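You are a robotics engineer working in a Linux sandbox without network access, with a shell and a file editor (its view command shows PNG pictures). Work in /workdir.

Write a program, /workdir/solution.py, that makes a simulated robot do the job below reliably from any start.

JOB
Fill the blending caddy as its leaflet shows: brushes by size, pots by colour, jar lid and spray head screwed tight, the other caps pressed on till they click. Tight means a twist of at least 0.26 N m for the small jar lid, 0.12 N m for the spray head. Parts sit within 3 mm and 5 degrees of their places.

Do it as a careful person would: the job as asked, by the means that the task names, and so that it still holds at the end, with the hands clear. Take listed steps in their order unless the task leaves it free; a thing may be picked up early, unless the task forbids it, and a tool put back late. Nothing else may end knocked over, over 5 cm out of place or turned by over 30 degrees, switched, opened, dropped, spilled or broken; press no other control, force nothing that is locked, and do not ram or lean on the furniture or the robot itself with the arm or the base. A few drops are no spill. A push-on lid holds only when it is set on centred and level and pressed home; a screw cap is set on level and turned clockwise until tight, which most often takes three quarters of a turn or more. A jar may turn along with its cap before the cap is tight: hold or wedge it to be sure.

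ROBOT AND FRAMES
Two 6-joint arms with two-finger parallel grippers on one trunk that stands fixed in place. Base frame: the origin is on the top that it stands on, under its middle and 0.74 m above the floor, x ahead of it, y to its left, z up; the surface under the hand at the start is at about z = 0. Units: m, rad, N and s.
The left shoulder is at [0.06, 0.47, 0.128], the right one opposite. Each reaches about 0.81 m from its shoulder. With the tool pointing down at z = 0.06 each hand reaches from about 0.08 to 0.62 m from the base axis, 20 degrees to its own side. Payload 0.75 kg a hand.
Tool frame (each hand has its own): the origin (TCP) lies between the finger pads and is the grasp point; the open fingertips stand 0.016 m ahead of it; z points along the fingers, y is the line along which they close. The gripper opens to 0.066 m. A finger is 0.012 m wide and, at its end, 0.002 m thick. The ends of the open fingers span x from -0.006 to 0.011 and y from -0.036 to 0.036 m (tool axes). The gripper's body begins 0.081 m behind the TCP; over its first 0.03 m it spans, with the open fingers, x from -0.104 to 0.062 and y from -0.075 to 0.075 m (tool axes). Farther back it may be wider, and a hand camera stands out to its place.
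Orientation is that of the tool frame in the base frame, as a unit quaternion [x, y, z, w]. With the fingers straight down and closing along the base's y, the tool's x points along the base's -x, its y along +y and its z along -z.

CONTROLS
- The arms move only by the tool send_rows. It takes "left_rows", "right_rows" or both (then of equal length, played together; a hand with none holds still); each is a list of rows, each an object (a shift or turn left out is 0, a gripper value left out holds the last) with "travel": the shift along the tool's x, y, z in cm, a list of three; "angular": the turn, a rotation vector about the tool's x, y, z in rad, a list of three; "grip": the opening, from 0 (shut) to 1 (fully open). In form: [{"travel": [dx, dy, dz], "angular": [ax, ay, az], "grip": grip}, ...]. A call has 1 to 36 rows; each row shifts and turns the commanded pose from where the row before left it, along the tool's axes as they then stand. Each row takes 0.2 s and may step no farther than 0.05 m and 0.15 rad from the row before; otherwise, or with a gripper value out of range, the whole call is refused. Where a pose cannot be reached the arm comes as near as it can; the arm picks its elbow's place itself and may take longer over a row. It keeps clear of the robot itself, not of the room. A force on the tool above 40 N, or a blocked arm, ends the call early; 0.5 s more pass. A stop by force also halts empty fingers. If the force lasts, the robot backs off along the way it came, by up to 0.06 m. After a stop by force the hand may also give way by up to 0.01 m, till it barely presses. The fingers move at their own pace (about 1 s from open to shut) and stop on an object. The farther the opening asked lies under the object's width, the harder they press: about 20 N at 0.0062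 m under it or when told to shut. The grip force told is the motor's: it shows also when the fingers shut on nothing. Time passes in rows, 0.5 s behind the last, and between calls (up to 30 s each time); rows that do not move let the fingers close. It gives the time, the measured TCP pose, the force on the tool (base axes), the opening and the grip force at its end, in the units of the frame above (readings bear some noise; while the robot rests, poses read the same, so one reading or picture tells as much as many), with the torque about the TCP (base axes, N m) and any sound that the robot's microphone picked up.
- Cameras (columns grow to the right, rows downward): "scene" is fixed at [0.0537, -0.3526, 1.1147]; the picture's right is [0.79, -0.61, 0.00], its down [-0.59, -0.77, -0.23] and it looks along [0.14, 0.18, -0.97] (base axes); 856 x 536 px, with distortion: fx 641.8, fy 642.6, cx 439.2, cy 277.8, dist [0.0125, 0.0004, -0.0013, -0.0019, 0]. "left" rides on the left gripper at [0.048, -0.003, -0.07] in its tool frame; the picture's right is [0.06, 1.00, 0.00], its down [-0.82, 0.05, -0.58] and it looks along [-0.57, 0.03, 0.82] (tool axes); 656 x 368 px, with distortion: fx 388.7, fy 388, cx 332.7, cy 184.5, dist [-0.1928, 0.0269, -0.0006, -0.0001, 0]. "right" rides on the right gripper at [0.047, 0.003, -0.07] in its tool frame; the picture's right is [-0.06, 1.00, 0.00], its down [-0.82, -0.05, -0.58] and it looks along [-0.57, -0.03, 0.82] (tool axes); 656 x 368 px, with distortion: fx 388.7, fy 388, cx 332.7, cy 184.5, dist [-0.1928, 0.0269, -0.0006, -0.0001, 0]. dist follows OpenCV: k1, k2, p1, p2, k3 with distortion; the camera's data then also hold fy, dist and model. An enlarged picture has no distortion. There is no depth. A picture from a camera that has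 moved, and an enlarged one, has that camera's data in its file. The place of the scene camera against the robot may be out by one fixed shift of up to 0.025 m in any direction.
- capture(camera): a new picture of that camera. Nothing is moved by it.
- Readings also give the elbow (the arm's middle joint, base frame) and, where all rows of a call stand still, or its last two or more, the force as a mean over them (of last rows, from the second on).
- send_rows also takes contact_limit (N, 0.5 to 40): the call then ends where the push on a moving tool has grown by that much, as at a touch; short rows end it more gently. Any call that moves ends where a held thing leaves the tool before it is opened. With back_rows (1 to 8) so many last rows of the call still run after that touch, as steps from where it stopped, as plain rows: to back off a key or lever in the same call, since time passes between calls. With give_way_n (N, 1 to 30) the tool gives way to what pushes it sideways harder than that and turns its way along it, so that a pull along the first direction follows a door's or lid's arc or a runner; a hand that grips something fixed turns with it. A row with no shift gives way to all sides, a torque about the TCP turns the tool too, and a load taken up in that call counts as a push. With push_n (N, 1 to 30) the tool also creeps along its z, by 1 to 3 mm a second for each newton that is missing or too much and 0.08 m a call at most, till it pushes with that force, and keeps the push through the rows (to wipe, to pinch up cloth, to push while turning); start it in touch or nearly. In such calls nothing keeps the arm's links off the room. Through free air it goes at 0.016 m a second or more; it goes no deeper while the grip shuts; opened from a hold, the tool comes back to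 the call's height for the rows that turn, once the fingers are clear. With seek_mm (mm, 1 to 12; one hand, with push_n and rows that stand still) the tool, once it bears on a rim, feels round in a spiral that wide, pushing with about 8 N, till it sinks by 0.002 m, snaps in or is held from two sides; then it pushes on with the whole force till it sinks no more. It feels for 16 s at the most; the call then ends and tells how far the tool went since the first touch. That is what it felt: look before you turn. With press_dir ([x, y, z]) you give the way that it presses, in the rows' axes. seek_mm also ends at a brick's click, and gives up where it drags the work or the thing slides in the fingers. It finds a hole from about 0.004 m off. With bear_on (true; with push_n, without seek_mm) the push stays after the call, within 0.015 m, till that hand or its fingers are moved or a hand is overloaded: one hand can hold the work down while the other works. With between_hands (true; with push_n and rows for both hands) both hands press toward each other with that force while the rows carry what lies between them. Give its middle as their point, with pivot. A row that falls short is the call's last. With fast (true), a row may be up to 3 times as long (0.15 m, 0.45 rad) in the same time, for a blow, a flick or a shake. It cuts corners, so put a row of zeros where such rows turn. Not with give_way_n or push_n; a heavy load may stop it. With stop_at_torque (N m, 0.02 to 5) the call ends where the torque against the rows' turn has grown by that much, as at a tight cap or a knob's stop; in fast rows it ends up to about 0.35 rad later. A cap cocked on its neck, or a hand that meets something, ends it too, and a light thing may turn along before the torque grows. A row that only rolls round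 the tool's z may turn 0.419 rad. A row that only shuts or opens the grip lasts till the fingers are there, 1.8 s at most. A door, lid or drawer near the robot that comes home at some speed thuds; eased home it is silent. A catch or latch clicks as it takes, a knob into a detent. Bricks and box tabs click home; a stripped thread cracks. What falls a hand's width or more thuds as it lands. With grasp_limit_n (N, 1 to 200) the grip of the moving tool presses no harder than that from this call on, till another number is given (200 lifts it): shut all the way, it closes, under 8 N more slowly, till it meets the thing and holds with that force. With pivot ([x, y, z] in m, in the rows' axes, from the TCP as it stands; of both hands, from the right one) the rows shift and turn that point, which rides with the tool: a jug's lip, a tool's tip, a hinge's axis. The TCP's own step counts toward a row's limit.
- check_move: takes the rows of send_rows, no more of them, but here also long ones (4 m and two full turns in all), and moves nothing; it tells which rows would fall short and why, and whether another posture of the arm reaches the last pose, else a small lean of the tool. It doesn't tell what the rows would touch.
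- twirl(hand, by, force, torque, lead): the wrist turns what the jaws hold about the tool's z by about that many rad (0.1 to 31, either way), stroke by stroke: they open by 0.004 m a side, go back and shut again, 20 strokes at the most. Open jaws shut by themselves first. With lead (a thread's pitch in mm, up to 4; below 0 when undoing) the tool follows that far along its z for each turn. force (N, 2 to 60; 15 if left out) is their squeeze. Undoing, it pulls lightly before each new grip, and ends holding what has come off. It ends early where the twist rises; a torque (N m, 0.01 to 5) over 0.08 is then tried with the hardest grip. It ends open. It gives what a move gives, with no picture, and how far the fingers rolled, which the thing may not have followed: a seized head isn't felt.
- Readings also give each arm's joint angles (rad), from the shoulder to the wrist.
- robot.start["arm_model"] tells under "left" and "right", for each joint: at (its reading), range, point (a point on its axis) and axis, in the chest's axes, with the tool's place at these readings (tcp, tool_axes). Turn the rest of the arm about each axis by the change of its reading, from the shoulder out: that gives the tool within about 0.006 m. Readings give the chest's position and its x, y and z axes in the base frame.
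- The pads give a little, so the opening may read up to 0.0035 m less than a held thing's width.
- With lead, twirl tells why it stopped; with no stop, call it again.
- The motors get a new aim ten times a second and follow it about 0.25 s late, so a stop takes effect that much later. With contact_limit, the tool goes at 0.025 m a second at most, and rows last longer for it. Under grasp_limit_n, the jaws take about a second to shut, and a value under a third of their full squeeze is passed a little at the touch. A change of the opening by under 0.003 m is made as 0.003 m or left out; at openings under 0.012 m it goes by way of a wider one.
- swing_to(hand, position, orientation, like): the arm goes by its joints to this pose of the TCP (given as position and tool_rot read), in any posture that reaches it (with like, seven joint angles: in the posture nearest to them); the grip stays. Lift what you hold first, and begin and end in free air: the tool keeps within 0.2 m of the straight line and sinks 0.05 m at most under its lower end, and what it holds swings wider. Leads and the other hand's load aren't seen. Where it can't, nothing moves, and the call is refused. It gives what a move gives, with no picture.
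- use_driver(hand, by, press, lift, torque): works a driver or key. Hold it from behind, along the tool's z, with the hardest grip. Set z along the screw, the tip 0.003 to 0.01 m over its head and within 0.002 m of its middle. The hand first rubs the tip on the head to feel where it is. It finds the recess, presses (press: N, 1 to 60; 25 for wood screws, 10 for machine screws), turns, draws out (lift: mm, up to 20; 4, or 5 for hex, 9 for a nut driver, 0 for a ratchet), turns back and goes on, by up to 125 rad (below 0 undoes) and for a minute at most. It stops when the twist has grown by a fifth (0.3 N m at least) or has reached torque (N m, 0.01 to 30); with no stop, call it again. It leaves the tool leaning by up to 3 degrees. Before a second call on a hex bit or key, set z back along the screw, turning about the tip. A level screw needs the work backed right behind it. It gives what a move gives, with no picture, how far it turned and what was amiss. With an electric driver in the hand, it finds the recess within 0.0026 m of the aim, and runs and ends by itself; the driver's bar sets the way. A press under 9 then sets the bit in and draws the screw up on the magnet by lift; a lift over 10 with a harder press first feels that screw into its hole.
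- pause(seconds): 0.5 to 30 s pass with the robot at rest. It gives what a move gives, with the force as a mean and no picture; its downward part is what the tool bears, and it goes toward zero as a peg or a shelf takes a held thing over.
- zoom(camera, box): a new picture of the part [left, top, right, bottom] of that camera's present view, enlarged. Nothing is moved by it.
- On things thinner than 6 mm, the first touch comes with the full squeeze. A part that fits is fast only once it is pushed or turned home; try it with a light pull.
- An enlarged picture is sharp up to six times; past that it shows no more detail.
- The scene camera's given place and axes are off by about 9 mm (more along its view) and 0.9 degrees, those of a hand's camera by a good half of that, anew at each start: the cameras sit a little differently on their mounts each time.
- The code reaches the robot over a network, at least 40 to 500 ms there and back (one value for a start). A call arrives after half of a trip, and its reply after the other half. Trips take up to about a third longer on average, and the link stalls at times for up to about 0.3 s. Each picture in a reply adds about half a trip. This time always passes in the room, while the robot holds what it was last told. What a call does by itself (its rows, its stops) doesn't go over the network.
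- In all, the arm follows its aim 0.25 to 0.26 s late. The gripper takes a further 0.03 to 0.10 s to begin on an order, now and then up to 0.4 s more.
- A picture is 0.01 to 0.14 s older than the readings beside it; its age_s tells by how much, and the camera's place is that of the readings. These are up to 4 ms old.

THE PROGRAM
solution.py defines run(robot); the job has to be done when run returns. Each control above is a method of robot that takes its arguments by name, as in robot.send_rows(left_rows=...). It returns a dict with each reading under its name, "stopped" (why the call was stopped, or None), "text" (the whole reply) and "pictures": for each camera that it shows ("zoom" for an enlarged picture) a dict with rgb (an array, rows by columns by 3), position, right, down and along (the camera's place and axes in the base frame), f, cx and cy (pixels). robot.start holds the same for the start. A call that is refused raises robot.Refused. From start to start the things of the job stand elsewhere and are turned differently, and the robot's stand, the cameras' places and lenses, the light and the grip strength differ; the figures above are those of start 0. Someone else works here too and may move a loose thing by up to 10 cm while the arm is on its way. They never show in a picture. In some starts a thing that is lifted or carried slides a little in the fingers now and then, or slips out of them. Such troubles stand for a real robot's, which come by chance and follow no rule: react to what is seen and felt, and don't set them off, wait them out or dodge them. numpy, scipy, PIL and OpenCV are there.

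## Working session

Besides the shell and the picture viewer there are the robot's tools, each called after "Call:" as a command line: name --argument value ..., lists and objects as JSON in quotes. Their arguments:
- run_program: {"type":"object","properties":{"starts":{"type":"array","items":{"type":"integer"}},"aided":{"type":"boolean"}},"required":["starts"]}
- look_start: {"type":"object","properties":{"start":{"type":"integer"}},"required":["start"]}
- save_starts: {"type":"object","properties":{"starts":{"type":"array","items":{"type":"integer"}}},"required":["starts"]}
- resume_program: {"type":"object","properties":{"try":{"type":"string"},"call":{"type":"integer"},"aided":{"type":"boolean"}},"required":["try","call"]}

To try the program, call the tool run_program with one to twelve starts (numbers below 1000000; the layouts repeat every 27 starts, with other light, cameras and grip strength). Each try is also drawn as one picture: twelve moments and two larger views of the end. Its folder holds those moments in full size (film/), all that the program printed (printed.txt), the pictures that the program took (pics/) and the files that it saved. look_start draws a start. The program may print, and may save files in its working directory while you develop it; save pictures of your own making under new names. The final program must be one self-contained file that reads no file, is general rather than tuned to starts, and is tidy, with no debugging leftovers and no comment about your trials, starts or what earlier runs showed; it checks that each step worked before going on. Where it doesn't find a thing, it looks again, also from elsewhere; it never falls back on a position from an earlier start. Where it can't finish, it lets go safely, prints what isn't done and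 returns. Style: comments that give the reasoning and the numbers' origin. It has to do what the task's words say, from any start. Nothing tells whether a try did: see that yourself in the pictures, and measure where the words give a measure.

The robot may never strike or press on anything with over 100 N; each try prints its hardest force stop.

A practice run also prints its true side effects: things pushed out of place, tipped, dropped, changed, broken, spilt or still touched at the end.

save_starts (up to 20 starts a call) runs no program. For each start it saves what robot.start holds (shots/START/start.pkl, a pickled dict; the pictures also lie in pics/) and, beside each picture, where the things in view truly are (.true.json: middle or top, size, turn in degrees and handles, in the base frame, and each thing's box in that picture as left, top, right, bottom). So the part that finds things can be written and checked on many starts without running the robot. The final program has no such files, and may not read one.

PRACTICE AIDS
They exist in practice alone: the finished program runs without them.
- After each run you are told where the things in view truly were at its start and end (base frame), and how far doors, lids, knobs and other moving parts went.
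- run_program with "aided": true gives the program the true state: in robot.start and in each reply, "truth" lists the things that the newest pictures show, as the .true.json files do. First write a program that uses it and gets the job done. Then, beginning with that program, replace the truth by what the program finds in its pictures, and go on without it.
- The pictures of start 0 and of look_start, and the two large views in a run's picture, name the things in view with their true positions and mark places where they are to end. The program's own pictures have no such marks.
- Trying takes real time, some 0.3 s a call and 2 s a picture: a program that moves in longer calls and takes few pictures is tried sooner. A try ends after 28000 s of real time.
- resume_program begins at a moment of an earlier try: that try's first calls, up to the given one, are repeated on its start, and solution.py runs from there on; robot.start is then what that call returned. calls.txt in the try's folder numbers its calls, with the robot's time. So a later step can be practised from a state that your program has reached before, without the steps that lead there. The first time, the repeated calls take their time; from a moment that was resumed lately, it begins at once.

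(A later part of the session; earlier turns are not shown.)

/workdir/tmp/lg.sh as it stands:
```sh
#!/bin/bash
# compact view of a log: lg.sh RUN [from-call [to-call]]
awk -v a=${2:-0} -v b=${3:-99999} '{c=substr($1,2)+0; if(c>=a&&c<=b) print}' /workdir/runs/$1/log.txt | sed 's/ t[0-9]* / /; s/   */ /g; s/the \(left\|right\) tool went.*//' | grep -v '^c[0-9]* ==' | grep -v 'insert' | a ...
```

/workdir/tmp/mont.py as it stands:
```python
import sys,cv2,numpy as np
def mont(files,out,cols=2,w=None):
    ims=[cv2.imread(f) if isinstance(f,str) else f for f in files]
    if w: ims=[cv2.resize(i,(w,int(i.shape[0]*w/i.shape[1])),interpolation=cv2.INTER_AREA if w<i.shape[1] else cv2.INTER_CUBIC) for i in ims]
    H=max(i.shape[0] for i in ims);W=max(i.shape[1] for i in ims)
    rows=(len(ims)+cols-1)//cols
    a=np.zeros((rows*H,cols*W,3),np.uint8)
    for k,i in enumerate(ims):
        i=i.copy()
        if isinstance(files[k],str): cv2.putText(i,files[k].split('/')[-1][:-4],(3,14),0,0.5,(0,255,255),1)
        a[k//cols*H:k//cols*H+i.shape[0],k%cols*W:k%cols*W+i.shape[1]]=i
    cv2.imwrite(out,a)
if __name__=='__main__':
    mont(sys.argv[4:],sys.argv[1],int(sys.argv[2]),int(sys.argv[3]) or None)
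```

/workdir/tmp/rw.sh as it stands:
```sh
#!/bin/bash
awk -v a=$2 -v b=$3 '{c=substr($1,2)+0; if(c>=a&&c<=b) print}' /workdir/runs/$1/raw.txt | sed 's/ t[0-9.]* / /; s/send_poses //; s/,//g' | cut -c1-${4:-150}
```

```bash
cd /workdir; cat src/80_hands.py
```

```text
# ------------------------------------------------------------------------------------------------
# Choosing how to hold a part and where to put it meanwhile
# ------------------------------------------------------------------------------------------------

BACK_OFF = 55 * MM          # from here the hand camera shows a part whole, between the open fingers
LIFT = 35 * MM              # how far a part is raised over what it stood on or in, before it travels
GAPS = 7 * MM, 4 * MM, 2.5 * MM    # between each open finger and the part: as a rule, and in tight places
EASY = 4                    # the merit of an access with some 5 mm of room, well within reach


class Hold:
    """How an arm holds a part: the tool's pose in the part's frame (while planning, a stack of
    them), the width between the pads, and how far the fingers open for it."""

    def __init__(self, arm, pose, width, gap, cost=0):
        self.arm, self.pose, self.width, self.gap, self.cost = arm, pose, width, gap, cost
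        self.opening = min(width + 2 * gap, FULL_OPENING)

    def at(self, pose):
        return Hold(self.arm, pose, self.width, self.gap)


class Move:
    """A hold that suits both ends of a part's way, with the merit of each and the arm's ease at the goal."""

    def __init__(self, hold, take, leave, ease):
        self.hold, self.take, self.leave, self.ease = hold, take, leave, ease


def with_stroke(merit):
    """The merit of each spin for a screw cap, which needs room to be turned from there."""
    stroke = sum(np.cumprod([np.roll(merit > 0, way * step, -1) for step in (1, 2, 3, 4)], 0).sum(0) for way in (-1, 1))
    return np.where((merit > 0) & (stroke > 1), merit + 0.4 * stroke, -9)


class Planner(Workplace):

    def seat_of(self, part):
        return self.caddy @ part.seat

    def over_seat(self, part, pose):
        return length((pose - self.seat_of(part))[:2, 3]) < 6 * MM and pose[2, 2] > 0.99

    def lift_for(self, part, pose):
        """How far straight up a part has to go from a pose: out of its seat, or out of the block."""
        off = (pose - self.seat_of(part))[:3, 3]
        if length(off[:2]) < 0.025 and pose[2, 2] > 0.9:
            return LIFT + max(part.gates[0] - off[2], -0.015)
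        return LIFT - part.shape.bottom * max(pose[2, 2], 0)

    def later(self, part):
        """Where the parts before this one will be when its turn has come."""
        earlier = itertools.takewhile(lambda other: other is not part, self.parts.values())
        return {other: self.seat_of(other) for other in earlier if not other.seated}

    def access(self, part, hold, pose):
        """How good it is to take or leave a part at a pose (under 0: impossible), for each of its
        spins, and the postures there: backed off along the fingers, at the part, and raised."""
        arm, lift = hold.arm, self.lift_for(part, pose)
        tools = pose @ turn(2, part.shape.spins) @ hold.pose[..., None, :, :]
        stations = np.stack([tools @ shift(-BACK_OFF * Z), tools @ shift(-BACK_OFF / 2 * Z), tools,
                             shift(lift / 2 * Z) @ tools, shift(lift * Z) @ tools], -3)
        angles = arm.angles_for(stations)
        angles[~(abs(np.diff(angles, axis=-2)).max((-2, -1)) < 0.45)] = np.nan
        with self.imagined(parked=self.other(arm)):
            space = Space(arm, self.obstacles(arm, part), hold.opening)
        room = space.room(angles[..., 2, :], floor=False)
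        room[room > MM] = space.room(angles[room > MM], floor=False).min(-1)
        lean = np.arccos(np.clip(-tools[..., 2, 2], -1, 1))
        off_centre = length(spot(hold.pose, PAD)[..., None, :2])
        merit = (2 + np.minimum(room / 0.012, 1) + np.minimum(room / 0.004, 1) + arm.ease(angles).min(-1)
                 - 0.5 * lean ** 2 - off_centre / 0.08 - hold.cost)
        return np.where(room > MM, merit, -9), angles[..., ::2, :]

    def takes(self, part, seating=False):
        """The holds in which a part can be taken from where it is, each with its access. Only a
        shape's first kind of hold is firm enough for seating it."""
        shape, found = part.shape, []
        # Far out, a part may seem to be up to 3 mm in the table.
        pose = shift(max(-corners_of(shape, part.pose)[:, 2].min(), 0) * Z) @ part.pose
        for kinds in (shape.holds[:1 if seating else None], shape.rescues):
            for arm, (poses, width) in itertools.product(self.arms, kinds):
                for rank, gap in enumerate(GAPS):
                    hold = Hold(arm, poses, width, gap, 0.6 * (poses is not shape.holds[0][0]) + 0.4 * rank)
                    merit, angles = self.access(part, hold, pose)
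                    usable = merit.max(1) > 0
                    if usable.any():
                        hold.pose = poses[usable]
                        found.append((hold, merit[usable], angles[usable]))
                    if merit.max() > EASY:
                        break
            if found:
                break
        return found

    def best_take(self, part):
        return max([merit.max() for _, merit, _ in self.takes(part)], default=0)

    def plan(self, part, takes, goal):
        """The best move of a part to a goal in one of these holds, or None."""
        ranked = []
        for hold, take, here in takes:
            arm = hold.arm
            leave, there = self.access(part, hold, goal)
            worth = with_stroke(leave) if part.vessel and self.over_seat(part, goal) else leave
            # A hold is worth more if the camera sees the part's lower end in it and looks down, though
            # not right along a vessel, whose foot it would hide.
            arm.lens.pose, cameras = arm.mount, hold.pose @ arm.mount
            rows = arm.lens.pixels(spot(inverse(hold.pose), part.shape.bottom * Z))[0][:, 1]
            sight = (1.5 * (abs(rows / arm.lens.size[1] - 0.5) < 0.45) - 0.5 * cameras[:, 2, 2]
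                     - 0.7 * (part.shape in VESSELS) * (length(cameras[:, :2, 3]) < 0.04))
            merit = (take[:, :, None] + worth[:, None] + sight[:, None, None] - 0.3 * span(here[:, :, None, 0], arm.angles)
                     - 0.8 * span(here[:, :, None, 2], there[:, None, :, 2]))
            merit = np.where((take[:, :, None] > 0) & (worth[:, None] > 0), merit, 0)
            for which, first, second in zip(*np.unravel_index(np.argsort(-merit, None)[:3], merit.shape)):
                if merit[which, first, second] > 0:
                    move = Move(hold.at(turn(2, part.shape.spins[first]) @ hold.pose[which]), take[which, first],
                                leave[which, second], arm.ease(there[which, second, 1]))
                    ranked.append((merit[which, first, second], move, here[which, first, 2], there[which, second, 2]))
        for _, move, start, end in sorted(ranked, key=lambda one: -one[0])[:4]:
            arm = move.hold.arm
            with self.imagined(parked=self.other(arm)), contextlib.suppress(Trouble):
                self.laden_space(part, move.hold, inverse(move.hold.pose), part.pose).route(start, end)
                return move
        return None

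    def stopovers(self, part, near):
        """The poses at free places on the table, the most promising place first: within easy reach
        of the right arm, which the caddy is nearer to, and of the arm that is near."""
        with self.imagined(self.later(part)):
            solids = self.furniture() + self.things(part)
        solids += self.things(part)
        places = grid(np.arange(0.04, 0.56, 0.01), np.arange(-0.5, 0.2, 0.01), [0])
        free = np.min([solid.distance(places + 0.01 * Z) for solid in solids]
                      + [cKDTree(self.clutter).query(places[:, :2])[0] - 0.01], 0) - part.shape.radius
        tall = np.min([solid.distance(places + 0.15 * Z) for solid in solids], 0)
        right, other = (length(places - arm.shoulder[:3, 3]) for arm in (self.right, near))
        merit = (np.minimum(free, 0.05) + 0.3 * np.minimum(tall, 0.16) - 0.2 * np.maximum(right - 0.5, 0)
                 - 0.2 * np.maximum(other - 0.52, 0) - np.maximum(0.27 - right, 0))
        merit[free < 0.012 - 0.7 * part.shape.bottom] = -9
        for _ in range(10):
            best = merit.argmax()
            if merit[best] > -9:
                merit[length(places - places[best]) < 0.04] = -9
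                yield shift(places[best]) @ part.shape.rests

    def plan_relay(self, part):
        """A move to a pose from which a part can be taken to its seat when its turn has come, and that pose."""
        takes, found = self.takes(part), []
        if not takes:
            raise Trouble(f'neither hand can get at the {part.name}')
        near = max(takes, key=lambda take: take[1].max())[0].arm
        # A brush's stopover is its own socket, in which it is then turned.
        places = [self.seat_of(part) @ yaws(15, 180)[1:]] if isinstance(part.shape, Brush) else self.stopovers(part, near)
        for count, stops in enumerate(places):
            for stop in stops:
                move = self.plan(part, takes, stop)
                if move is None:
                    continue
                with self.imagined({**self.later(part), part: stop}):
                    onward = self.plan(part, self.takes(part, True), self.seat_of(part))
                if onward is not None:
                    lacking = np.maximum([min(EASY, move.take) - move.leave, EASY - onward.take, 0.5 - onward.ease], 0).sum()
                    found.append((lacking, move, stop))
                    if not lacking:
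                        return move, stop
            if found and count >= 2:
                break
        if not found:
            raise Trouble(f'there is no way to bring the {part.name} within reach')
        return min(found, key=lambda one: one[0])[1:]


# ------------------------------------------------------------------------------------------------
# Taking a part and putting it down
# ------------------------------------------------------------------------------------------------

RESTING = 2.5 * MM      # in free air the hand lags by 2.2 mm at most; at this lag it presses with some 4 N
DEEPEST = -9 * MM       # lower than this under its goal, the fingers would meet what the part should


def pinched(grasp, hold):
    """The fingers push a part to their middle and square to them; it can only slide and swing."""
    slip = untwist(shift(-PAD) @ grasp @ hold @ shift(PAD)) * [0, 1, 0, 1, 0, 1]
    return shift(PAD) @ twist(slip) @ shift(-PAD) @ inverse(hold)


class Hands(Planner):

    def sight_part(self, view, part):
        """Measure a part afresh. It rests on something, so its height and tilt are nearly known."""
        shape = part.shape
        frame, spread = resting_freedom(shape, part.pose)
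        slides = np.arange(-12, 13, 1.5) * MM
        yaws = [0] if part.pose[2, 2] > 0.99 and shape is not BRIDGE else slides[::2] / shape.reach
        fit = fit_around([view], shape, part.pose, frame, grid([0], [0], yaws, slides, slides, [0]), spread,
                         self.things(part))
        if merit_of(fit, [view], part, 0.9) < part.bar:
            raise Trouble(f'the {part.name} is not where it was')
        return fit.pose

    def take(self, part, hold):
        """Look at a part from close by, and shut the fingers on it."""
        arm = hold.arm
        if len(part.shape.spins) > 2:
            # A round part has no front, so its y may as well be the line that the fingers close along.
            spin = turn(2, heading(hold.pose[:3, 1]) - np.pi / 2)
            part.pose, hold = part.pose @ spin, hold.at(inverse(spin) @ hold.pose)
        self.park(self.other(arm))
        self.go(arm, arm.angles_for(part.pose @ hold.pose @ shift(-BACK_OFF * Z)), hold.opening)
        part.pose, arm.hold = self.sight_part(self.picture(arm), part), hold
        tool = part.pose @ hold.pose
        arm.follow(arm.line(tool @ shift(-0.03 * Z), tool @ shift(-9 * MM * Z)), speed=0.7)
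        for back in (6, 3, 0, 0, 0):
            arm.guide(tool @ shift(-back * MM * Z))
            miss = length(arm.tool[:3, 3] - spot(tool, -back * MM * Z))
            if miss > 6.5 * MM:    # in free air it stays under 5.5 mm
                raise Trouble(f'the fingers have run into something at the {part.name}')
            if not back and miss < 1.3 * MM:
                break
        arm.grip(0)
        if not arm.holds_its_width():
            raise Trouble(f'the fingers closed to {arm.opening / MM:.0f} mm on the {part.name}')
        arm.held, arm.grasp = part, pinched(inverse(arm.tool) @ part.pose, hold.pose)
        arm.first_grasp, arm.origin, part.pose = arm.grasp, part.pose, None
        return arm

    def lift(self, arm):
        """Raise the held part straight up, and the last 20 mm of the way to where it has most room."""
        height = self.lift_for(arm.held, arm.tool @ arm.grasp)
        ends = shift(height * Z + 0.012 * np.vstack([0 * Z, circle(8)])) @ arm.tool
        best = np.minimum(self.space(arm).room(arm.angles_for(ends)), 0.008).argmax()
        arm.follow(arm.line(shift((height - 0.02) * Z) @ arm.tool, ends[best]), speed=0.6)

    def sight_held(self, arm, view):
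        """Measure how a part sits in the fingers. It may have slid or swung, but not toward a finger.
        It tells the share of its edges that were found."""
        shape = arm.held.shape
        if shape is OVERCAP:
            shape = Squeezed(shape, min((arm.opening + 0.5 * MM) / arm.hold.width, 1))
        slides, swings = np.arange(-9, 10, 1.5) * MM, np.arange(-24, 25, 2) * (1.8 if shape is BRIDGE else 1) * DEG
        fit = fit_around([view], shape, view.tool @ arm.first_grasp, view.tool @ shift(PAD),
                         grid([0], swings, [0], slides, [0], slides),
                         np.r_[np.minimum([0.015, 0.025, 0.015], MM / arm.held.shape.reach), MM, 0.4 * MM, MM])
        arm.grasp = inverse(view.tool) @ fit.pose
        return fit.share

    def sight_caddy(self, arm, view):
        """The caddy as seen from where the hand is, which also takes out what calibration left.
        A picture that shows little of it is good for this place only."""
        fit = Fit([view], CADDY, self.caddy, [1e-4, 1e-4, 0.004, 1.2 * MM, 1.2 * MM, 0.4 * MM], (6, 4, 3, 2),
                  self.things(CADDY) + arm.cargo(), shift(view.tool[:3, 3] * [1, 1, 0]))
        if len(fit.hits) > 30 and fit.share < 1.5 * arm.held.bar:
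            raise Trouble('the caddy is not where it was')
        if fit.count > 35:
            self.move_caddy(fit.pose)
        return fit.pose if fit.count > 15 else self.caddy

    def tool_for(self, arm, goal):
        """The tool pose, nearest to the present one, at which the held part is at the goal."""
        shape, now = arm.held.shape, arm.tool @ arm.grasp
        if len(shape.spins) > 2:
            goal = shift(goal[:3, 3] - now[:3, 3]) @ about(now[:3, 3], swing(now[:3, 2], goal[:3, 2])) @ now
        else:
            goals = goal @ turn(2, shape.spins)
            goal = goals[np.argmax(goals[:, :3, 0] @ now[:3, 0])]
        return goal @ inverse(arm.grasp)

    def carry(self, arm, goal):
        """Bring the held part over its goal."""
        merit, angles = self.access(arm.held, arm.hold.at(inverse(arm.grasp)), goal)
        if merit.max() < 0:
            merit, angles = self.access(arm.held, arm.hold, goal)
        if merit.max() < 0:
            raise Trouble(f'the {arm.held.name} cannot be put down as it is held')
        worth = np.maximum(merit, with_stroke(merit)) if arm.held.vessel else merit
        self.go(arm, angles[np.argmax(np.where(merit > 0, worth - 0.8 * span(angles[:, 2], arm.angles), -99)), 2])

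    def descend(self, arm, tool, touch):
        """Lower the held part in short steps till it rests on something, which it may from the height
        touch on. It tells how high over its goal it has stayed; at DEEPEST it has met nothing."""
        start = min(arm.tool[2, 3] - tool[2, 3], touch + 8 * MM)
        way = arm.line(shift(start * Z) @ tool)
        if span(way[0], way[-1]) > 6 * MM:
            arm.follow(way, speed=0.5, free=False)
        height, lag = start, 0
        while height > DEEPEST - RESTING:
            height -= MM if height < touch and lag > RESTING / 2 else 2 * MM
            lag = arm.guide(shift(height * Z) @ tool, touching=height < touch)
            if height < touch and lag > RESTING:
                arm.guide(shift((height + lag) * Z) @ tool, touching=True)
                return height + lag
        return DEEPEST

    def back_off(self, arm):
        """Open the fingers and draw them back, as far as there is room."""
        arm.grip(arm.hold.opening)
        arm.hold = None
        tools = arm.tool @ shift(-np.linspace(0, BACK_OFF, 12)[:, None] * Z)
        room = self.space(arm).room(arm.angles_for(tools), floor=False)
        count = np.cumprod(room > np.clip(room[0], -0.02, 0) - 3 * MM).sum()
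        if count > 1:
            arm.follow(arm.line(tools[count - 1]), speed=0.7)

    def release(self, arm, pose):
        arm.held.pose, arm.held = pose, None
        self.back_off(arm)

    def put_down(self, arm, stop):
        self.carry(arm, stop)
        self.sight_held(arm, self.picture(arm))
        self.descend(arm, self.tool_for(arm, stop), 4 * MM)
        self.release(arm, stop)

    def set_aside(self, arm, skip):
        """Put the held part on the table, leaving out some places, or else back where it came from."""
        part, hold = arm.held, arm.hold.at(inverse(arm.grasp))
        stops = (stop for stops in self.stopovers(part, arm) for stop in stops if self.access(part, hold, stop)[0].max() > 0)
        self.put_down(arm, next(itertools.islice(stops, skip, None), arm.origin))

    def let_down(self, arm):
        """The last resort: lower the held part where it is till it rests on something, and let go."""
        lowest = min(solid.low[2] for solid in arm.cargo())
        with contextlib.suppress(Trouble):
            self.descend(arm, shift(-lowest * Z) @ arm.tool, lowest + MM)
        self.release(arm, arm.tool @ arm.grasp)

    def relay(self, part, move, stop):
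        arm = self.take(part, move.hold)
        self.lift(arm)
        self.put_down(arm, stop)

    def fetch(self, part):
        """Take a part in a hold that it can be seated in, by way of a stopover if need be. With the
        arm nearly stretched, its aim scatters too much for the caddy's holes."""
        move = self.plan(part, self.takes(part, True), self.seat_of(part))
        if move is None or move.ease < 0.5 and len(part.shape.rests):
            try:
                relay = self.plan_relay(part)
            except Trouble:
                if move is None:
                    raise
            else:
                self.relay(part, *relay)
                move = self.plan(part, self.takes(part, True), self.seat_of(part))
        if move is None:
            raise Trouble(f'the {part.name} cannot be brought to its place')
        return self.take(part, move.hold)
```

```bash
cd /workdir; tmp/lg.sh 053_start40 0 420 | cut -c1-1500; ls runs/053_start40 | head -80
```

```text
 |calibrated 27 |stocked [] -0.73 [[0.52, -0.407], [0.535, 0.539]]
c92 take overcap right lean 80 head 75 w 21.5 gap 7.0 at (581.9 -142.5 12.0) |sight 60/62 m0.80 moved (-0.7 -1.6 -0.1) |held w 18.6 off (-1.2 -0.0 -0.7) ease 0.9 |ih 72/77 slip (0.2 -0.9 -0.7) (1.7 0.0 0.2) w 18.5 |d 4 -> 1.7 
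c114 take bridge right lean -15 head 90 w 34.0 gap 7.0 at (285.6 -410.2 -2.1) |sight 162/191 m0.72 moved (0.3 0.8 1.4) |held w 33.4 off (-0.6 0.0 -0.8) ease 1.0 |ih 43/110 slip (0.3 -0.1 -1.1) (-0.5 0.4 0.4) w 33.2 |caddy 91/105 (0.5 0.3 -0.0) |d 16 -> 3.1 |seated bridge 59/192 m0.21 off (-2.4 0.0 -0.1) (0.2 -1.6 -3.1) mid (-2.6 0.0)
c141 take black brush right lean -55 head 180 w 17.4 gap 7.0 at (184.2 -634.7 23.0) |sight 95/106 m0.66 moved (-0.5 1.9 1.3) |held w 17.6 off (0.1 0.0 -0.0) ease 0.5 |ih 77/96 slip (0.1 -0.3 0.0) (0.3 -0.2 -0.5) w 17.6 |caddy 2/35
c152 !!! Trouble: the caddy is not where it was. |ih 78/95 slip (0.0 -0.3 -0.0) (0.7 0.0 -0.5) w 17.6 |d 4 -> -0.1 |fit caddy 1580/1695 (-15.6 7.0 -0.1) (3.9) |search black brush |found {'black brush': '(-1.6 -0.2 3.2) up -0.02 z 0.024'}
c196 take black brush right lean -55 head 180 w 17.4 gap 7.0 at (182.1 -633.6 25.9) |sight 95/104 m0.68 moved (2.3 0.3 -0.0) |held w 18.0 off (-0.2 0.0 0.5) ease 0.5 |ih 80/96 slip (-0.1 0.0 -0.3) (-0.2 0.2 0.7) w 18.0 |caddy 36/36 (-0.3 -0.4 -0.0) |d 77 -> -0.8 |seated black brush 47/47 m0.58 off (0.3 1.1 -0.2) (1.2 1.1 0.0) mid (2.5 -1.2) true (3.5 -0.6) tilt 1 yaw 0
c257 take red brush right lean -75 head 160 w 15.6 gap 7.0 at (186.1 -529.8 23.1) |sight 97/107 m0.74 moved (-1.8 0.6 -0.0) |held w 15.0 off (-0.1 0.0 0.0) ease 1.0
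c267 !!! Trouble: dropped the red brush on purpose. |fit caddy 1420/1638 (-0.4 0.2 0.3) (-0.0) |search red brush |found {'red brush': '(-3.8 -7.7 2.9) up 0.15 z 0.022'}
c297 take red brush right lean -55 head 160 w 15.6 gap 7.0 at (10.7 -176.0 5.7) |sight 101/106 m0.69 moved (1.9 -0.4 -1.7) |held w 15.1 off (0.1 0.0 -0.8) ease 1.0 |ih 79/91 slip (0.2 -0.0 0.3) (0.0 0.2 0.5) w 15.1 |caddy 29/29 (0.2 0.1 -0.0) |d 77 -> 23.5 B |tap |d 25 -> 23.3 B |tap |d 25 -> 23.3 B |tap |d 25 -> 23.5 B |tap |d 25 -> 23.4 B |tap |d 25 -> 23.2 B |tap |d 25 -> 23.2 B |tap |d 25 -> 23.1 B |tap |d 25 -> 23.1 B |tap |d 25 -> 23.0 B |tap |d 25 -> 23.1 B |tap
c0095_part.jpg
c0103_held.jpg
c0116_part.jpg
c0124_held.jpg
c0141_seated.jpg
c0143_part.jpg
c0152_held.jpg
c0157_held.jpg
c0198_part.jpg
c0207_held.jpg
c0257_seated.jpg
c0259_part.jpg
c0299_part.jpg
c0307_held.jpg
c0435_held.jpg
c0564_held.jpg
c0702_held.jpg
c0744_part.jpg
c0753_held.jpg
c0881_held.jpg
c1006_held.jpg
c1134_held.jpg
c1176_part.jpg
c1184_held.jpg
c1313_held.jpg
c1446_held.jpg
c1579_held.jpg
c1619_part.jpg
c1627_held.jpg
c1754_held.jpg
c1884_held.jpg
c2016_held.jpg
c2042_part.jpg
c2050_held.jpg
c2177_held.jpg
c2302_held.jpg
c2432_held.jpg
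c2473_part.jpg
c2481_held.jpg
c2607_held.jpg
c2737_held.jpg
c2873_held.jpg
c2915_part.jpg
c2925_held.jpg
c3055_held.jpg
c3185_held.jpg
c3318_held.jpg
c3360_part.jpg
c3368_held.jpg
c3492_held.jpg
c3616_held.jpg
c3747_held.jpg
c3789_part.jpg
c3798_held.jpg
c3923_held.jpg
c4052_held.jpg
c4191_held.jpg
c4217_part.jpg
c4225_held.jpg
c4349_held.jpg
c4499_held.jpg
c4642_held.jpg
c4682_part.jpg
c4690_held.jpg
c4742_seated.jpg
c4745_part.jpg
c4756_held.jpg
c4807_seated.jpg
c4810_part.jpg
c4818_held.jpg
c4834_part.jpg
c4842_held.jpg
c4869_seated.jpg
c4872_part.jpg
c4881_held.jpg
c4900_seated.jpg
c4902_part.jpg
c4913_held.jpg
c4931_seated.jpg
c4933_part.jpg
```

```bash
cd /workdir; cat dev/trace.py dev/e13.py
```

```text
# ---- tracing (development only) ----
import builtins
class G: aims = 0; robot = None; log = None; raw = None; n = 0; fits = []; truth = {}; troubles = []; stats = []; job = None
def say(*a):
    builtins.print(f'c{G.robot.calls} t{G.robot.now:.0f}', *a, file=G.log, flush=True)
def print(*a):
    G.troubles.append(f'c{G.robot.calls} ' + ' '.join(map(str, a))); say('!!!', *a)
def mm(v): return '(' + ' '.join(f'{x * 1e3:.1f}' for x in np.ravel(v)) + ')'
def dg(v): return '(' + ' '.join(f'{x / DEG:.1f}' for x in np.ravel(v)) + ')'
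def lean_of(h): return np.degrees(np.arctan2(-(h.pose[2, 0]), -h.pose[2, 2]))
def extra(r): return ' | '.join(l for l in r['text'].split('\n') if l and not l.startswith(('left', 'right', 'chest', 'time', 'truth')))[:200]
def wrap(cls, name):
    def deco(g):
        f = getattr(cls, name); setattr(cls, name, lambda self, *a, **k: g(f, self, *a, **k))
    return deco
_fit2 = Fit.__init__
def _fit3(self, views, shape, *a, **k):
    _fit2(self, views, shape, *a, **k); self.shape = shape; G.fits = G.fits[-12:] + [self]
Fit.__init__ = _fit3
def shot(tag, view, *pairs):
    im = None
    for shape, pose, col in pairs: im = overlay(view, shape, pose, im, col)
    cv2.imwrite(f'c{view.call:04d}_{tag}.jpg', im[:, :, ::-1], [cv2.IMWRITE_JPEG_QUALITY, 85])
def fit_of(pose):
    return next((f for f in G.fits[::-1] if np.allclose(f.pose, pose, atol=1e-7)), G.fits[-1])
def q(f): return f'{f.count:.0f}/{len(f.hits)}'
@wrap(Workplace, 'picture')
def _(f, w, arm):
    v = f(w, arm); v.call = G.robot.calls; t = G.robot.last.get('truth', []); t = t['things'] if isinstance(t, dict) else t
    for x in t: G.truth[x['name']] = x
    if w.stocked: KEPT.append(dict(call=v.call, readings=v.readings, opening=v.opening, arm=arm.name, truth=t, caddy=w.caddy, held=arm.held and arm.held.name, grasp=arm.grasp, first=arm.first_grasp))
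    return v
KEPT = []
@wrap(Arm, 'take_readings')
def _(f, arm, r):
    f(arm, r)
    if G.raw: builtins.print(f'c{G.robot.calls} t{G.robot.now:.1f} {arm.name[0]} {sys._getframe(2).f_code.co_name} at {mm(arm.tool[:3, 3])} miss {mm((arm.tool - arm.tool_at(getattr(arm, "goal", arm.angles)))[:3, 3])} F {r[arm.name + "_ft_force"]} M {r[arm.name + "_moment"]} w {arm.opening * 1e3:.1f} {r[arm.name + "_finger_force"]} {extra(r)}', file=G.raw, flush=True)
    if G.log and 'heard' in r['text']: say('   ', [l for l in r['text'].split('\n') if 'heard' in l])
import sys
@wrap(Hands, 'sight_part')
def _(f, w, v, part):
    before = part.pose
    try: pose = f(w, v, part)
    except Trouble:
        shot('lost', v, (part.shape, before, (255, 0, 0))); raise
    ft = fit_of(pose); say(f'  sight {q(ft)} merit {merit_of(ft, [v], part, .9):.2f} moved {mm((pose - before)[:3, 3])} turned {dg(untwist(pose @ inverse(before))[:3])}')
    shot('part', v, (part.shape, before, (255, 0, 0)), (part.shape, pose, (0, 255, 0))); return pose
@wrap(Hands, 'take')
def _(f, w, part, hold):
    arm = hold.arm; say(f' take {part.name} {arm.name} lean {lean_of(hold):.0f} head {heading(hold.pose[:3, 1]) / DEG:.0f} w {hold.width * 1e3:.1f} gap {hold.gap * 1e3:.1f} at {mm(part.pose[:3, 3])}')
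    f(w, part, hold); say(f'  held w {arm.opening * 1e3:.1f} off {mm(untwist(arm.grasp @ arm.hold.pose)[3:])} ease {arm.ease(arm.angles):.1f}'); return arm
@wrap(Hands, 'sight_held')
def _(f, w, arm, v):
    before = arm.grasp; share = f(w, arm, v); ft = fit_of(v.tool @ arm.grasp); d = untwist(shift(-PAD) @ arm.grasp @ inverse(before) @ shift(PAD))
    say(f'  in hand {q(ft)} slip {dg(d[:3])} {mm(d[3:])} w {arm.opening * 1e3:.1f}'); G.held = [(arm.held.shape, v.tool @ before, (255, 0, 0)), (ft.shape, ft.pose, (0, 255, 0))]; shot('held', v, *G.held); return share
@wrap(Hands, 'sight_caddy')
def _(f, w, arm, v):
    before = w.caddy
    try: pose = f(w, arm, v)
    except Trouble:
        say(f'  caddy {q(G.fits[-1])}'); shot('held', v, *G.held, (CADDY, G.fits[-1].pose, (0, 255, 255))); raise
    ft = G.fits[-1]; s = arm.held.seat if arm.held else np.eye(4)
    say(f'  caddy {q(ft)} seat moved {mm((ft.pose @ s - before @ s)[:3, 3])}'); shot('held', v, *G.held, (CADDY, pose, (0, 255, 255))); return pose
@wrap(Hands, 'descend')
def _(f, w, arm, tool, touch):
    h = f(w, arm, tool, touch); say(f'  descend touch {touch * 1e3:.0f} -> {h * 1e3:.1f} side {mm((arm.tool - tool)[:2, 3])}' + (' BLOCKED' if h > arm.held.rest else ' AIR' if h == DEEPEST else '')); return h
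@wrap(Arm, 'seek')
def _(f, arm):
    before = arm.tool; f(arm); say('  seek', mm((arm.tool - before)[:3, 3]), extra(G.robot.last)); G.stats.append('seek:' + arm.held.name)
@wrap(Fitter, 'press')
def _(f, w, arm, tool):
    was = clicked(arm); f(w, arm, tool); say(f'  press (clicked before {was}) -> {clicked(arm)} at {mm((arm.tool - tool)[:3, 3])}')
@wrap(Fitter, 'insert')
def _(f, w, arm, seat):
    G.aims = 0; say(f' insert {arm.held.name} ease {arm.ease(arm.angles):.1f}')
    try: f(w, arm, seat)
    finally:
        if G.aims > 1: G.stats.append(f'{arm.held.name}x{G.aims}')
@wrap(Fitter, 'aim')
def _(f, w, arm, seat):
    G.aims += 1; return f(w, arm, seat)
@wrap(Fitter, 'run_down')
def _(f, w, arm):
    z = arm.tool[2, 3]; f(w, arm); say(f'  run down: sunk {(z - arm.tool[2, 3]) * 1e3:.1f} to {mm((arm.tool @ arm.grasp - w.seat_of(arm.held))[:3, 3])}')
@wrap(Fitter, 'sight_foot')
def _(f, w, helper, vessel, pose):
    new = f(w, helper, vessel, pose); ft = G.fits[-1]; say(f'  foot {q(ft)} moved {mm((ft.pose - pose)[:3, 3])}'); shot('foot', ft.views[0], (vessel.shape, pose, (255, 0, 0)), (vessel.shape, ft.pose, (0, 255, 0))); return new
@wrap(Arm, 'roll')
def _(f, arm, angle):
    m = f(arm, angle); G.rolls.append(f'{m:.2f}' if angle > .1 else f'f{m:.2f}' if angle > 0 else '/'); return m
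@wrap(Fitter, 'twist_tight')
def _(f, w, arm, helper):
    G.rolls = []; r = 0
    try: r = f(w, arm, helper); return r
    finally: say('  twist', ' '.join(G.rolls), f'=> {r:.2f}'); G.stats.append(f'T{r:.2f}')
@wrap(Job, 'seen_seated')
def _(f, w, views, part, bar):
    before = part.pose; ok = f(w, views, part, bar); ft = G.fits[-1]; off = inverse(w.seat_of(part)) @ ft.pose; d = untwist(off); v = views[0]
    say(f'  seated {part.name} {q(ft)} merit {merit_of(ft, views, part, .9):.2f} off {mm(d[3:])} {dg(d[:3])} mid {mm(spot(off, part.shape.top / 2 * Z)[:2])}' + ' LOST' * (not ok) + (' true ' + true_off(w, part) if isinstance(part.shape, Brush) else ''))
    if len(views) < 4 or not ok:
        for v in views: shot('seated', v, (part.shape, before, (255, 0, 0)), (part.shape, ft.pose, (0, 255, 0)))
    return ok
def true_off(w, part):
    x, c = G.truth.get(part.name.replace('brush', 'blending brush')), G.truth.get('blending caddy')
    if x is None: return ''
    frame = w.caddy.copy(); frame[:2, 3] = c['centre'][:2]
    return f"{mm(spot(inverse(frame @ part.seat), x['centre'])[:2])} tilt {x['tilt']} yaw {(x['yaw'] - c['yaw'] + 45) % 90 - 45:.0f}"
@wrap(Workplace, 'fit_caddy')
def _(f, w, views, pose):
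    ft = f(w, views, pose); d = untwist(inverse(w.caddy) @ ft.pose); say(f'  fit caddy {q(ft)} {mm(d[3:])} {dg(d[2])}'); return ft
@wrap(Fitter, 'work_in')
def _(f, w, arm, tool):
    G.n = 0; r = f(w, arm, tool)
    if G.n: G.stats.append(f'{arm.held.name}:{G.n}{"+" if r else "-"}')
    return r
for _name in ('tap', 'hook'):
    @wrap(Fitter, _name)
    def _(f, w, arm, tool, rim, name=_name):
        G.n += 1; say('  ' + name); return f(w, arm, tool, rim)
@wrap(Job, 'look_again')
def _(f, w):
    say('== final look'); save(w); f(w); say(' to do', [p.name for p in w.to_do()]); G.stats.append('final:' + ','.join(p.name for p in w.to_do()))
@wrap(Workplace, 'search')
def _(f, w, part):
    before = {p: p.pose for p in w.parts.values()}; say('search', part.name)
    try: f(w, part)
    finally: say(' found', {p.name: mm(spot(p.pose, p.shape.top / 2 * Z) - spot(b, p.shape.top / 2 * Z)) + f' up {p.pose[2, 2]:.2f} z {spot(p.pose, p.shape.top / 2 * Z)[2]:.3f}' + ' LOST' * p.lost for p, b in before.items() if b is not None and (p is part or length((p.pose - b)[:3, 3]) > .003)})
def save(w):
    keep = w.views, w.sightings, w.random; w.views, w.sightings, w.random = [], [], None
    dump(f'w{G.robot.calls}.pkl', w); w.views, w.sightings, w.random = keep
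for _name in ('install', 'stage'):
    @wrap(Job, _name)
    def _(f, w, part, name=_name):
        if name == 'install': say('==', part.name); save(w)
        return f(w, part)
@wrap(Workplace, 'take_stock')
def _(f, w):
    if RESUME is None: f(w); say('stocked', [p.name for p in w.parts.values() if p.lost], round(w.wall, 3), [l[:2, 3].round(3).tolist() for l in w.leaflets]); save(w)
@wrap(Workplace, 'calibrate')
def _(f, w):
    if RESUME is None: f(w); say('calibrated', len(w.sightings))
STAGE = False
@wrap(Job, 'prepare')
def _(f, w):
    G.job = w
    if RESUME is None or STAGE: f(w)
def judge():
    """Offsets of the parts from their seats by the last truth (aided runs only)."""
    if not G.truth: return ''
    w = G.job; r = G.robot.capture(camera='scene'); t = r.get('truth', []); t = t['things'] if isinstance(t, dict) else t
    for x in t: G.truth[x['name']] = x
    pickle.dump((G.truth, w.caddy), open('end.pkl', 'wb'))
    c = G.truth['blending caddy']; frame = w.caddy.copy(); frame[:2, 3] = c['centre'][:2]; out = []
    for name, x in G.truth.items():
        key = name.replace('blending ', '').replace('paint ', '').replace('small mist ', '').replace('small retarder ', '').replace('rinse ', '').replace('brush bridge', 'bridge').replace('pot lid', 'lid')
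        part = leaflet_parts().get(key)
        if part is None: continue
        d = spot(inverse(frame), x['centre']) - spot(part.seat, part.shape.top / 2 * Z); off = length(d[:2]) / MM
        yaw = (x['yaw'] - heading(frame[:3, 0]) / DEG + 45) % 90 - 45
        if 'brush' in key: out.append(f'{key[:3]} {off:.1f}/{x["tilt"]}/{yaw:.0f}')
        elif off > 2.2 or x['tilt'] > 2 or abs(d[2]) > 2 * MM: out.append(f'{key} {mm(d)}/{x["tilt"]}')
    return ' | '.join(out)
RESUME = None
_run, _Job = run, Job
def run(robot):
    global Job
    G.robot = Spy(robot); G.log, G.raw = open('log.txt', 'w'), open('raw.txt', 'w'); t = time.process_time()
    if RESUME:
        w = undump(RESUME, G.robot); w.random = np.random.default_rng(2); G.robot.calls = int(RESUME.split('/w')[-1][:-4]); w.robot = G.robot
        for a in w.arms: a.robot = G.robot
        Job = lambda robot: w
    try: _run(G.robot)
    except Exception: builtins.print(traceback.format_exc()[-1200:]); traceback.print_exc(file=G.log)
    pickle.dump(KEPT, open('kept.pkl', 'wb'))
    with contextlib.suppress(Exception): builtins.print(judge())
    builtins.print(G.robot.stamp(), f'cpu {time.process_time() - t:.0f}', ' '.join(G.stats)); builtins.print('\n'.join(G.troubles)[-1200:])
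# ---- development only: drop one part on purpose, to exercise the recovery ----
VICTIMS = ['black brush', 'red brush', 'blue brush', 'green brush', 'white brush', 'white brush', 'cup', 'jar', 'bottle', 'purple pot', 'white pot', 'teal pot']
G.victim = None
@wrap(Hands, 'lift')
def _(f, w, arm):
    global VESSELS
    if G.victim is None:
        h = zlib.crc32(G.robot.start['pictures']['left']['rgb'].tobytes()); G.victim, G.mode = VICTIMS[h % 12], h // 12 % 3
    f(w, arm); part = arm.held
    if part.name != G.victim: return
    G.victim = ''; keep = VESSELS; hold = arm.hold.at(inverse(arm.grasp))
    try:
        if isinstance(part.shape, Brush) and G.mode == 0:
            arm.follow(arm.line(shift([0, .025, 0]) @ about(arm.tool[:3, 3], turn(2, .3)) @ arm.tool))
        else:
            VESSELS = (); brush = isinstance(part.shape, Brush)
            if brush: part.shape.rests = np.eye(4)[None]
            places = [s[0] for s in w.stopovers(part, arm)]
            if brush: part.shape.rests = part.shape.rests[:0]
            stops = (p @ y @ (part.shape.lying(20) if brush else shift(.025 * Z) @ turn(1, 65 * DEG)) for p in places for y in yaws(30))
            w.carry(arm, next(s for s in stops if w.access(part, hold, s)[0].max() > 0))
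    except (Trouble, StopIteration) as e: say('no drop', e); return
    finally: VESSELS = keep
    G.stats.append(f'DROP:{part.name}/{G.mode}'); arm.grip(FULL_OPENING); arm.opening = FULL_OPENING
    raise Trouble(f'dropped the {part.name} on purpose')
@wrap(Job, 'fill')
def _(f, w):
    for _ in range(3):
        try: return f(w)
        except Trouble as e:
            print('SKIPPING', e); w.to_do()[0].seated = True
ATTEMPTS = 5
```

```bash
cd /workdir; tmp/rw.sh 053_start40 120 152 190; python3 tmp/mont.py tmp/m.png 2 656 runs/053_start40/c0116_part.jpg runs/053_start40/c0124_held.jpg runs/053_start40/c0141_seated.jpg runs/053_start40/c0152_held.jpg runs/053_start40/c0207_held.jpg runs/053_start40/c0257_seated.jpg
```

```text
c120 r at (290.5 -409.7 18.4) miss (-0.5 -0.3 0.1) F [2.1 -0.5 3.7] M [-0.05 0.12 0.01] w 47.5 0.0 
c121 r grip at (290.3 -409.6 17.7) miss (-0.8 -0.2 -0.6) F [-2.7 0.5 4.0] M [0.09 -0.25 -0.03] w 33.4 33.2 
c122 r at (297.5 -402.6 51.8) miss (-1.3 -1.5 -0.8) F [-1.8 -2.3 -8.1] M [0.05 -0.33 0.18] w 33.4 32.9 
c123 r at (367.0 -230.2 141.5) miss (1.2 -8.1 -1.3) F [-9.2 -13.0 1.3] M [-0.09 0.34 0.48] w 33.2 33.3 
c125 r at (369.4 -229.3 117.9) miss (3.8 -7.9 0.5) F [1.4 -6.3 6.3] M [-0.09 0.11 0.41] w 33.4 33.1 
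c126 r at (368.6 -227.0 114.0) miss (3.0 -5.6 -1.3) F [5.9 -4.5 4.5] M [-0.12 0.16 0.24] w 33.4 33.0 
c127 r at (367.9 -224.5 113.2) miss (2.2 -3.1 -0.1) F [2.1 -6.4 6.4] M [-0.09 0.15 0.16] w 33.4 33.1 
c128 r at (367.5 -223.5 111.1) miss (1.8 -2.1 -0.2) F [1.5 -6.7 5.4] M [-0.07 0.01 0.15] w 33.4 33.0 
c129 r at (367.1 -222.3 109.7) miss (1.4 -0.9 0.4) F [1.9 -4.2 5.5] M [-0.12 0.11 -0.06] w 33.4 33.4 
c130 r at (366.7 -222.7 107.6) miss (1.0 -1.3 0.2) F [1.7 -5.4 5.0] M [0.09 0.14 0.09] w 33.4 32.6 
c131 r at (366.4 -222.7 106.2) miss (0.7 -1.3 0.8) F [3.4 -5.7 5.3] M [-0.06 0.15 0.08] w 33.4 33.5 
c132 r at (365.3 -221.4 103.4) miss (-0.4 0.0 0.0) F [1.3 -5.4 5.1] M [-0.02 0.13 -0.02] w 33.4 33.1 
c133 r at (364.7 -220.7 101.1) miss (-1.0 0.7 -0.3) F [2.1 -3.1 5.0] M [-0.13 0.08 -0.06] w 33.4 32.8 
c134 r at (364.6 -220.4 99.4) miss (-1.1 1.0 0.0) F [-0.3 -5.4 3.0] M [0.09 0.19 -0.11] w 33.4 33.0 
c135 r at (365.0 -220.6 97.5) miss (-0.7 0.8 0.1) F [-1.0 -4.9 5.4] M [-0.07 -0.05 0.12] w 33.4 32.4 
c136 r at (364.7 -220.7 96.5) miss (-1.0 0.7 1.1) F [-2.8 -7.3 6.6] M [-0.21 0.14 0.14] w 33.4 32.5 
c137 r at (365.1 -220.7 96.0) miss (-0.6 0.7 2.6) F [-0.1 -5.6 11.6] M [-0.25 0.18 -0.04] w 33.4 33.0 
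c138 r at (364.5 -220.8 95.9) miss (-1.2 0.6 -0.1) F [-6.5 -8.1 -1.9] M [0.01 -0.13 0.0] w 33.4 32.6 
c139 r grip at (362.7 -217.1 96.5) miss (-3.0 4.3 0.5) F [-3.9 -3.3 0.1] M [-0.12 0.12 -0.05] w 48.2 0.1 
c140 r at (361.0 -227.7 150.2) miss (-2.3 4.3 0.8) F [-0.9 0.4 -4.9] M [0.08 -0.09 0.02] w 48.2 0.0 
c142 r at (332.3 -635.3 76.0) miss (-0.7 0.2 0.1) F [2.0 -0.9 3.5] M [0.03 0.11 0.09] w 31.3 0.0 
c144 r at (304.2 -634.6 39.1) miss (-1.4 -0.3 0.7) F [3.5 0.2 2.5] M [0.1 0.07 -0.03] w 31.3 0.0 
c145 r at (302.9 -634.0 35.9) miss (-0.9 0.3 -0.1) F [2.8 -0.9 3.4] M [0.05 0.13 0.04] w 31.3 0.0 
c146 r at (301.0 -634.5 34.3) miss (-1.0 -0.2 0.7) F [2.2 0.5 3.3] M [0.02 0.15 0.0] w 31.3 0.0 
c147 r at (300.7 -634.5 32.3) miss (0.5 -0.2 1.1) F [1.8 -0.3 2.2] M [-0.03 0.14 -0.06] w 31.3 0.0 
c148 r grip at (300.1 -634.1 31.3) miss (-0.1 0.2 0.1) F [4.3 -1.0 2.9] M [-0.03 0.07 -0.13] w 17.6 33.3 
c149 r at (299.3 -633.7 67.1) miss (-0.8 0.4 0.7) F [0.0 0.8 -5.5] M [-0.05 -0.17 -0.08] w 17.6 32.7 
c150 r at (393.1 -397.0 193.7) miss (34.1 -89.5 -41.4) F [6.3 4.0 1.0] M [0.04 0.09 -0.19] w 17.6 33.0 
c151 r at (358.8 -306.6 236.7) miss (-0.3 1.0 1.5) F [4.0 4.0 1.5] M [0.1 0.05 -0.07] w 17.6 32.8 
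```

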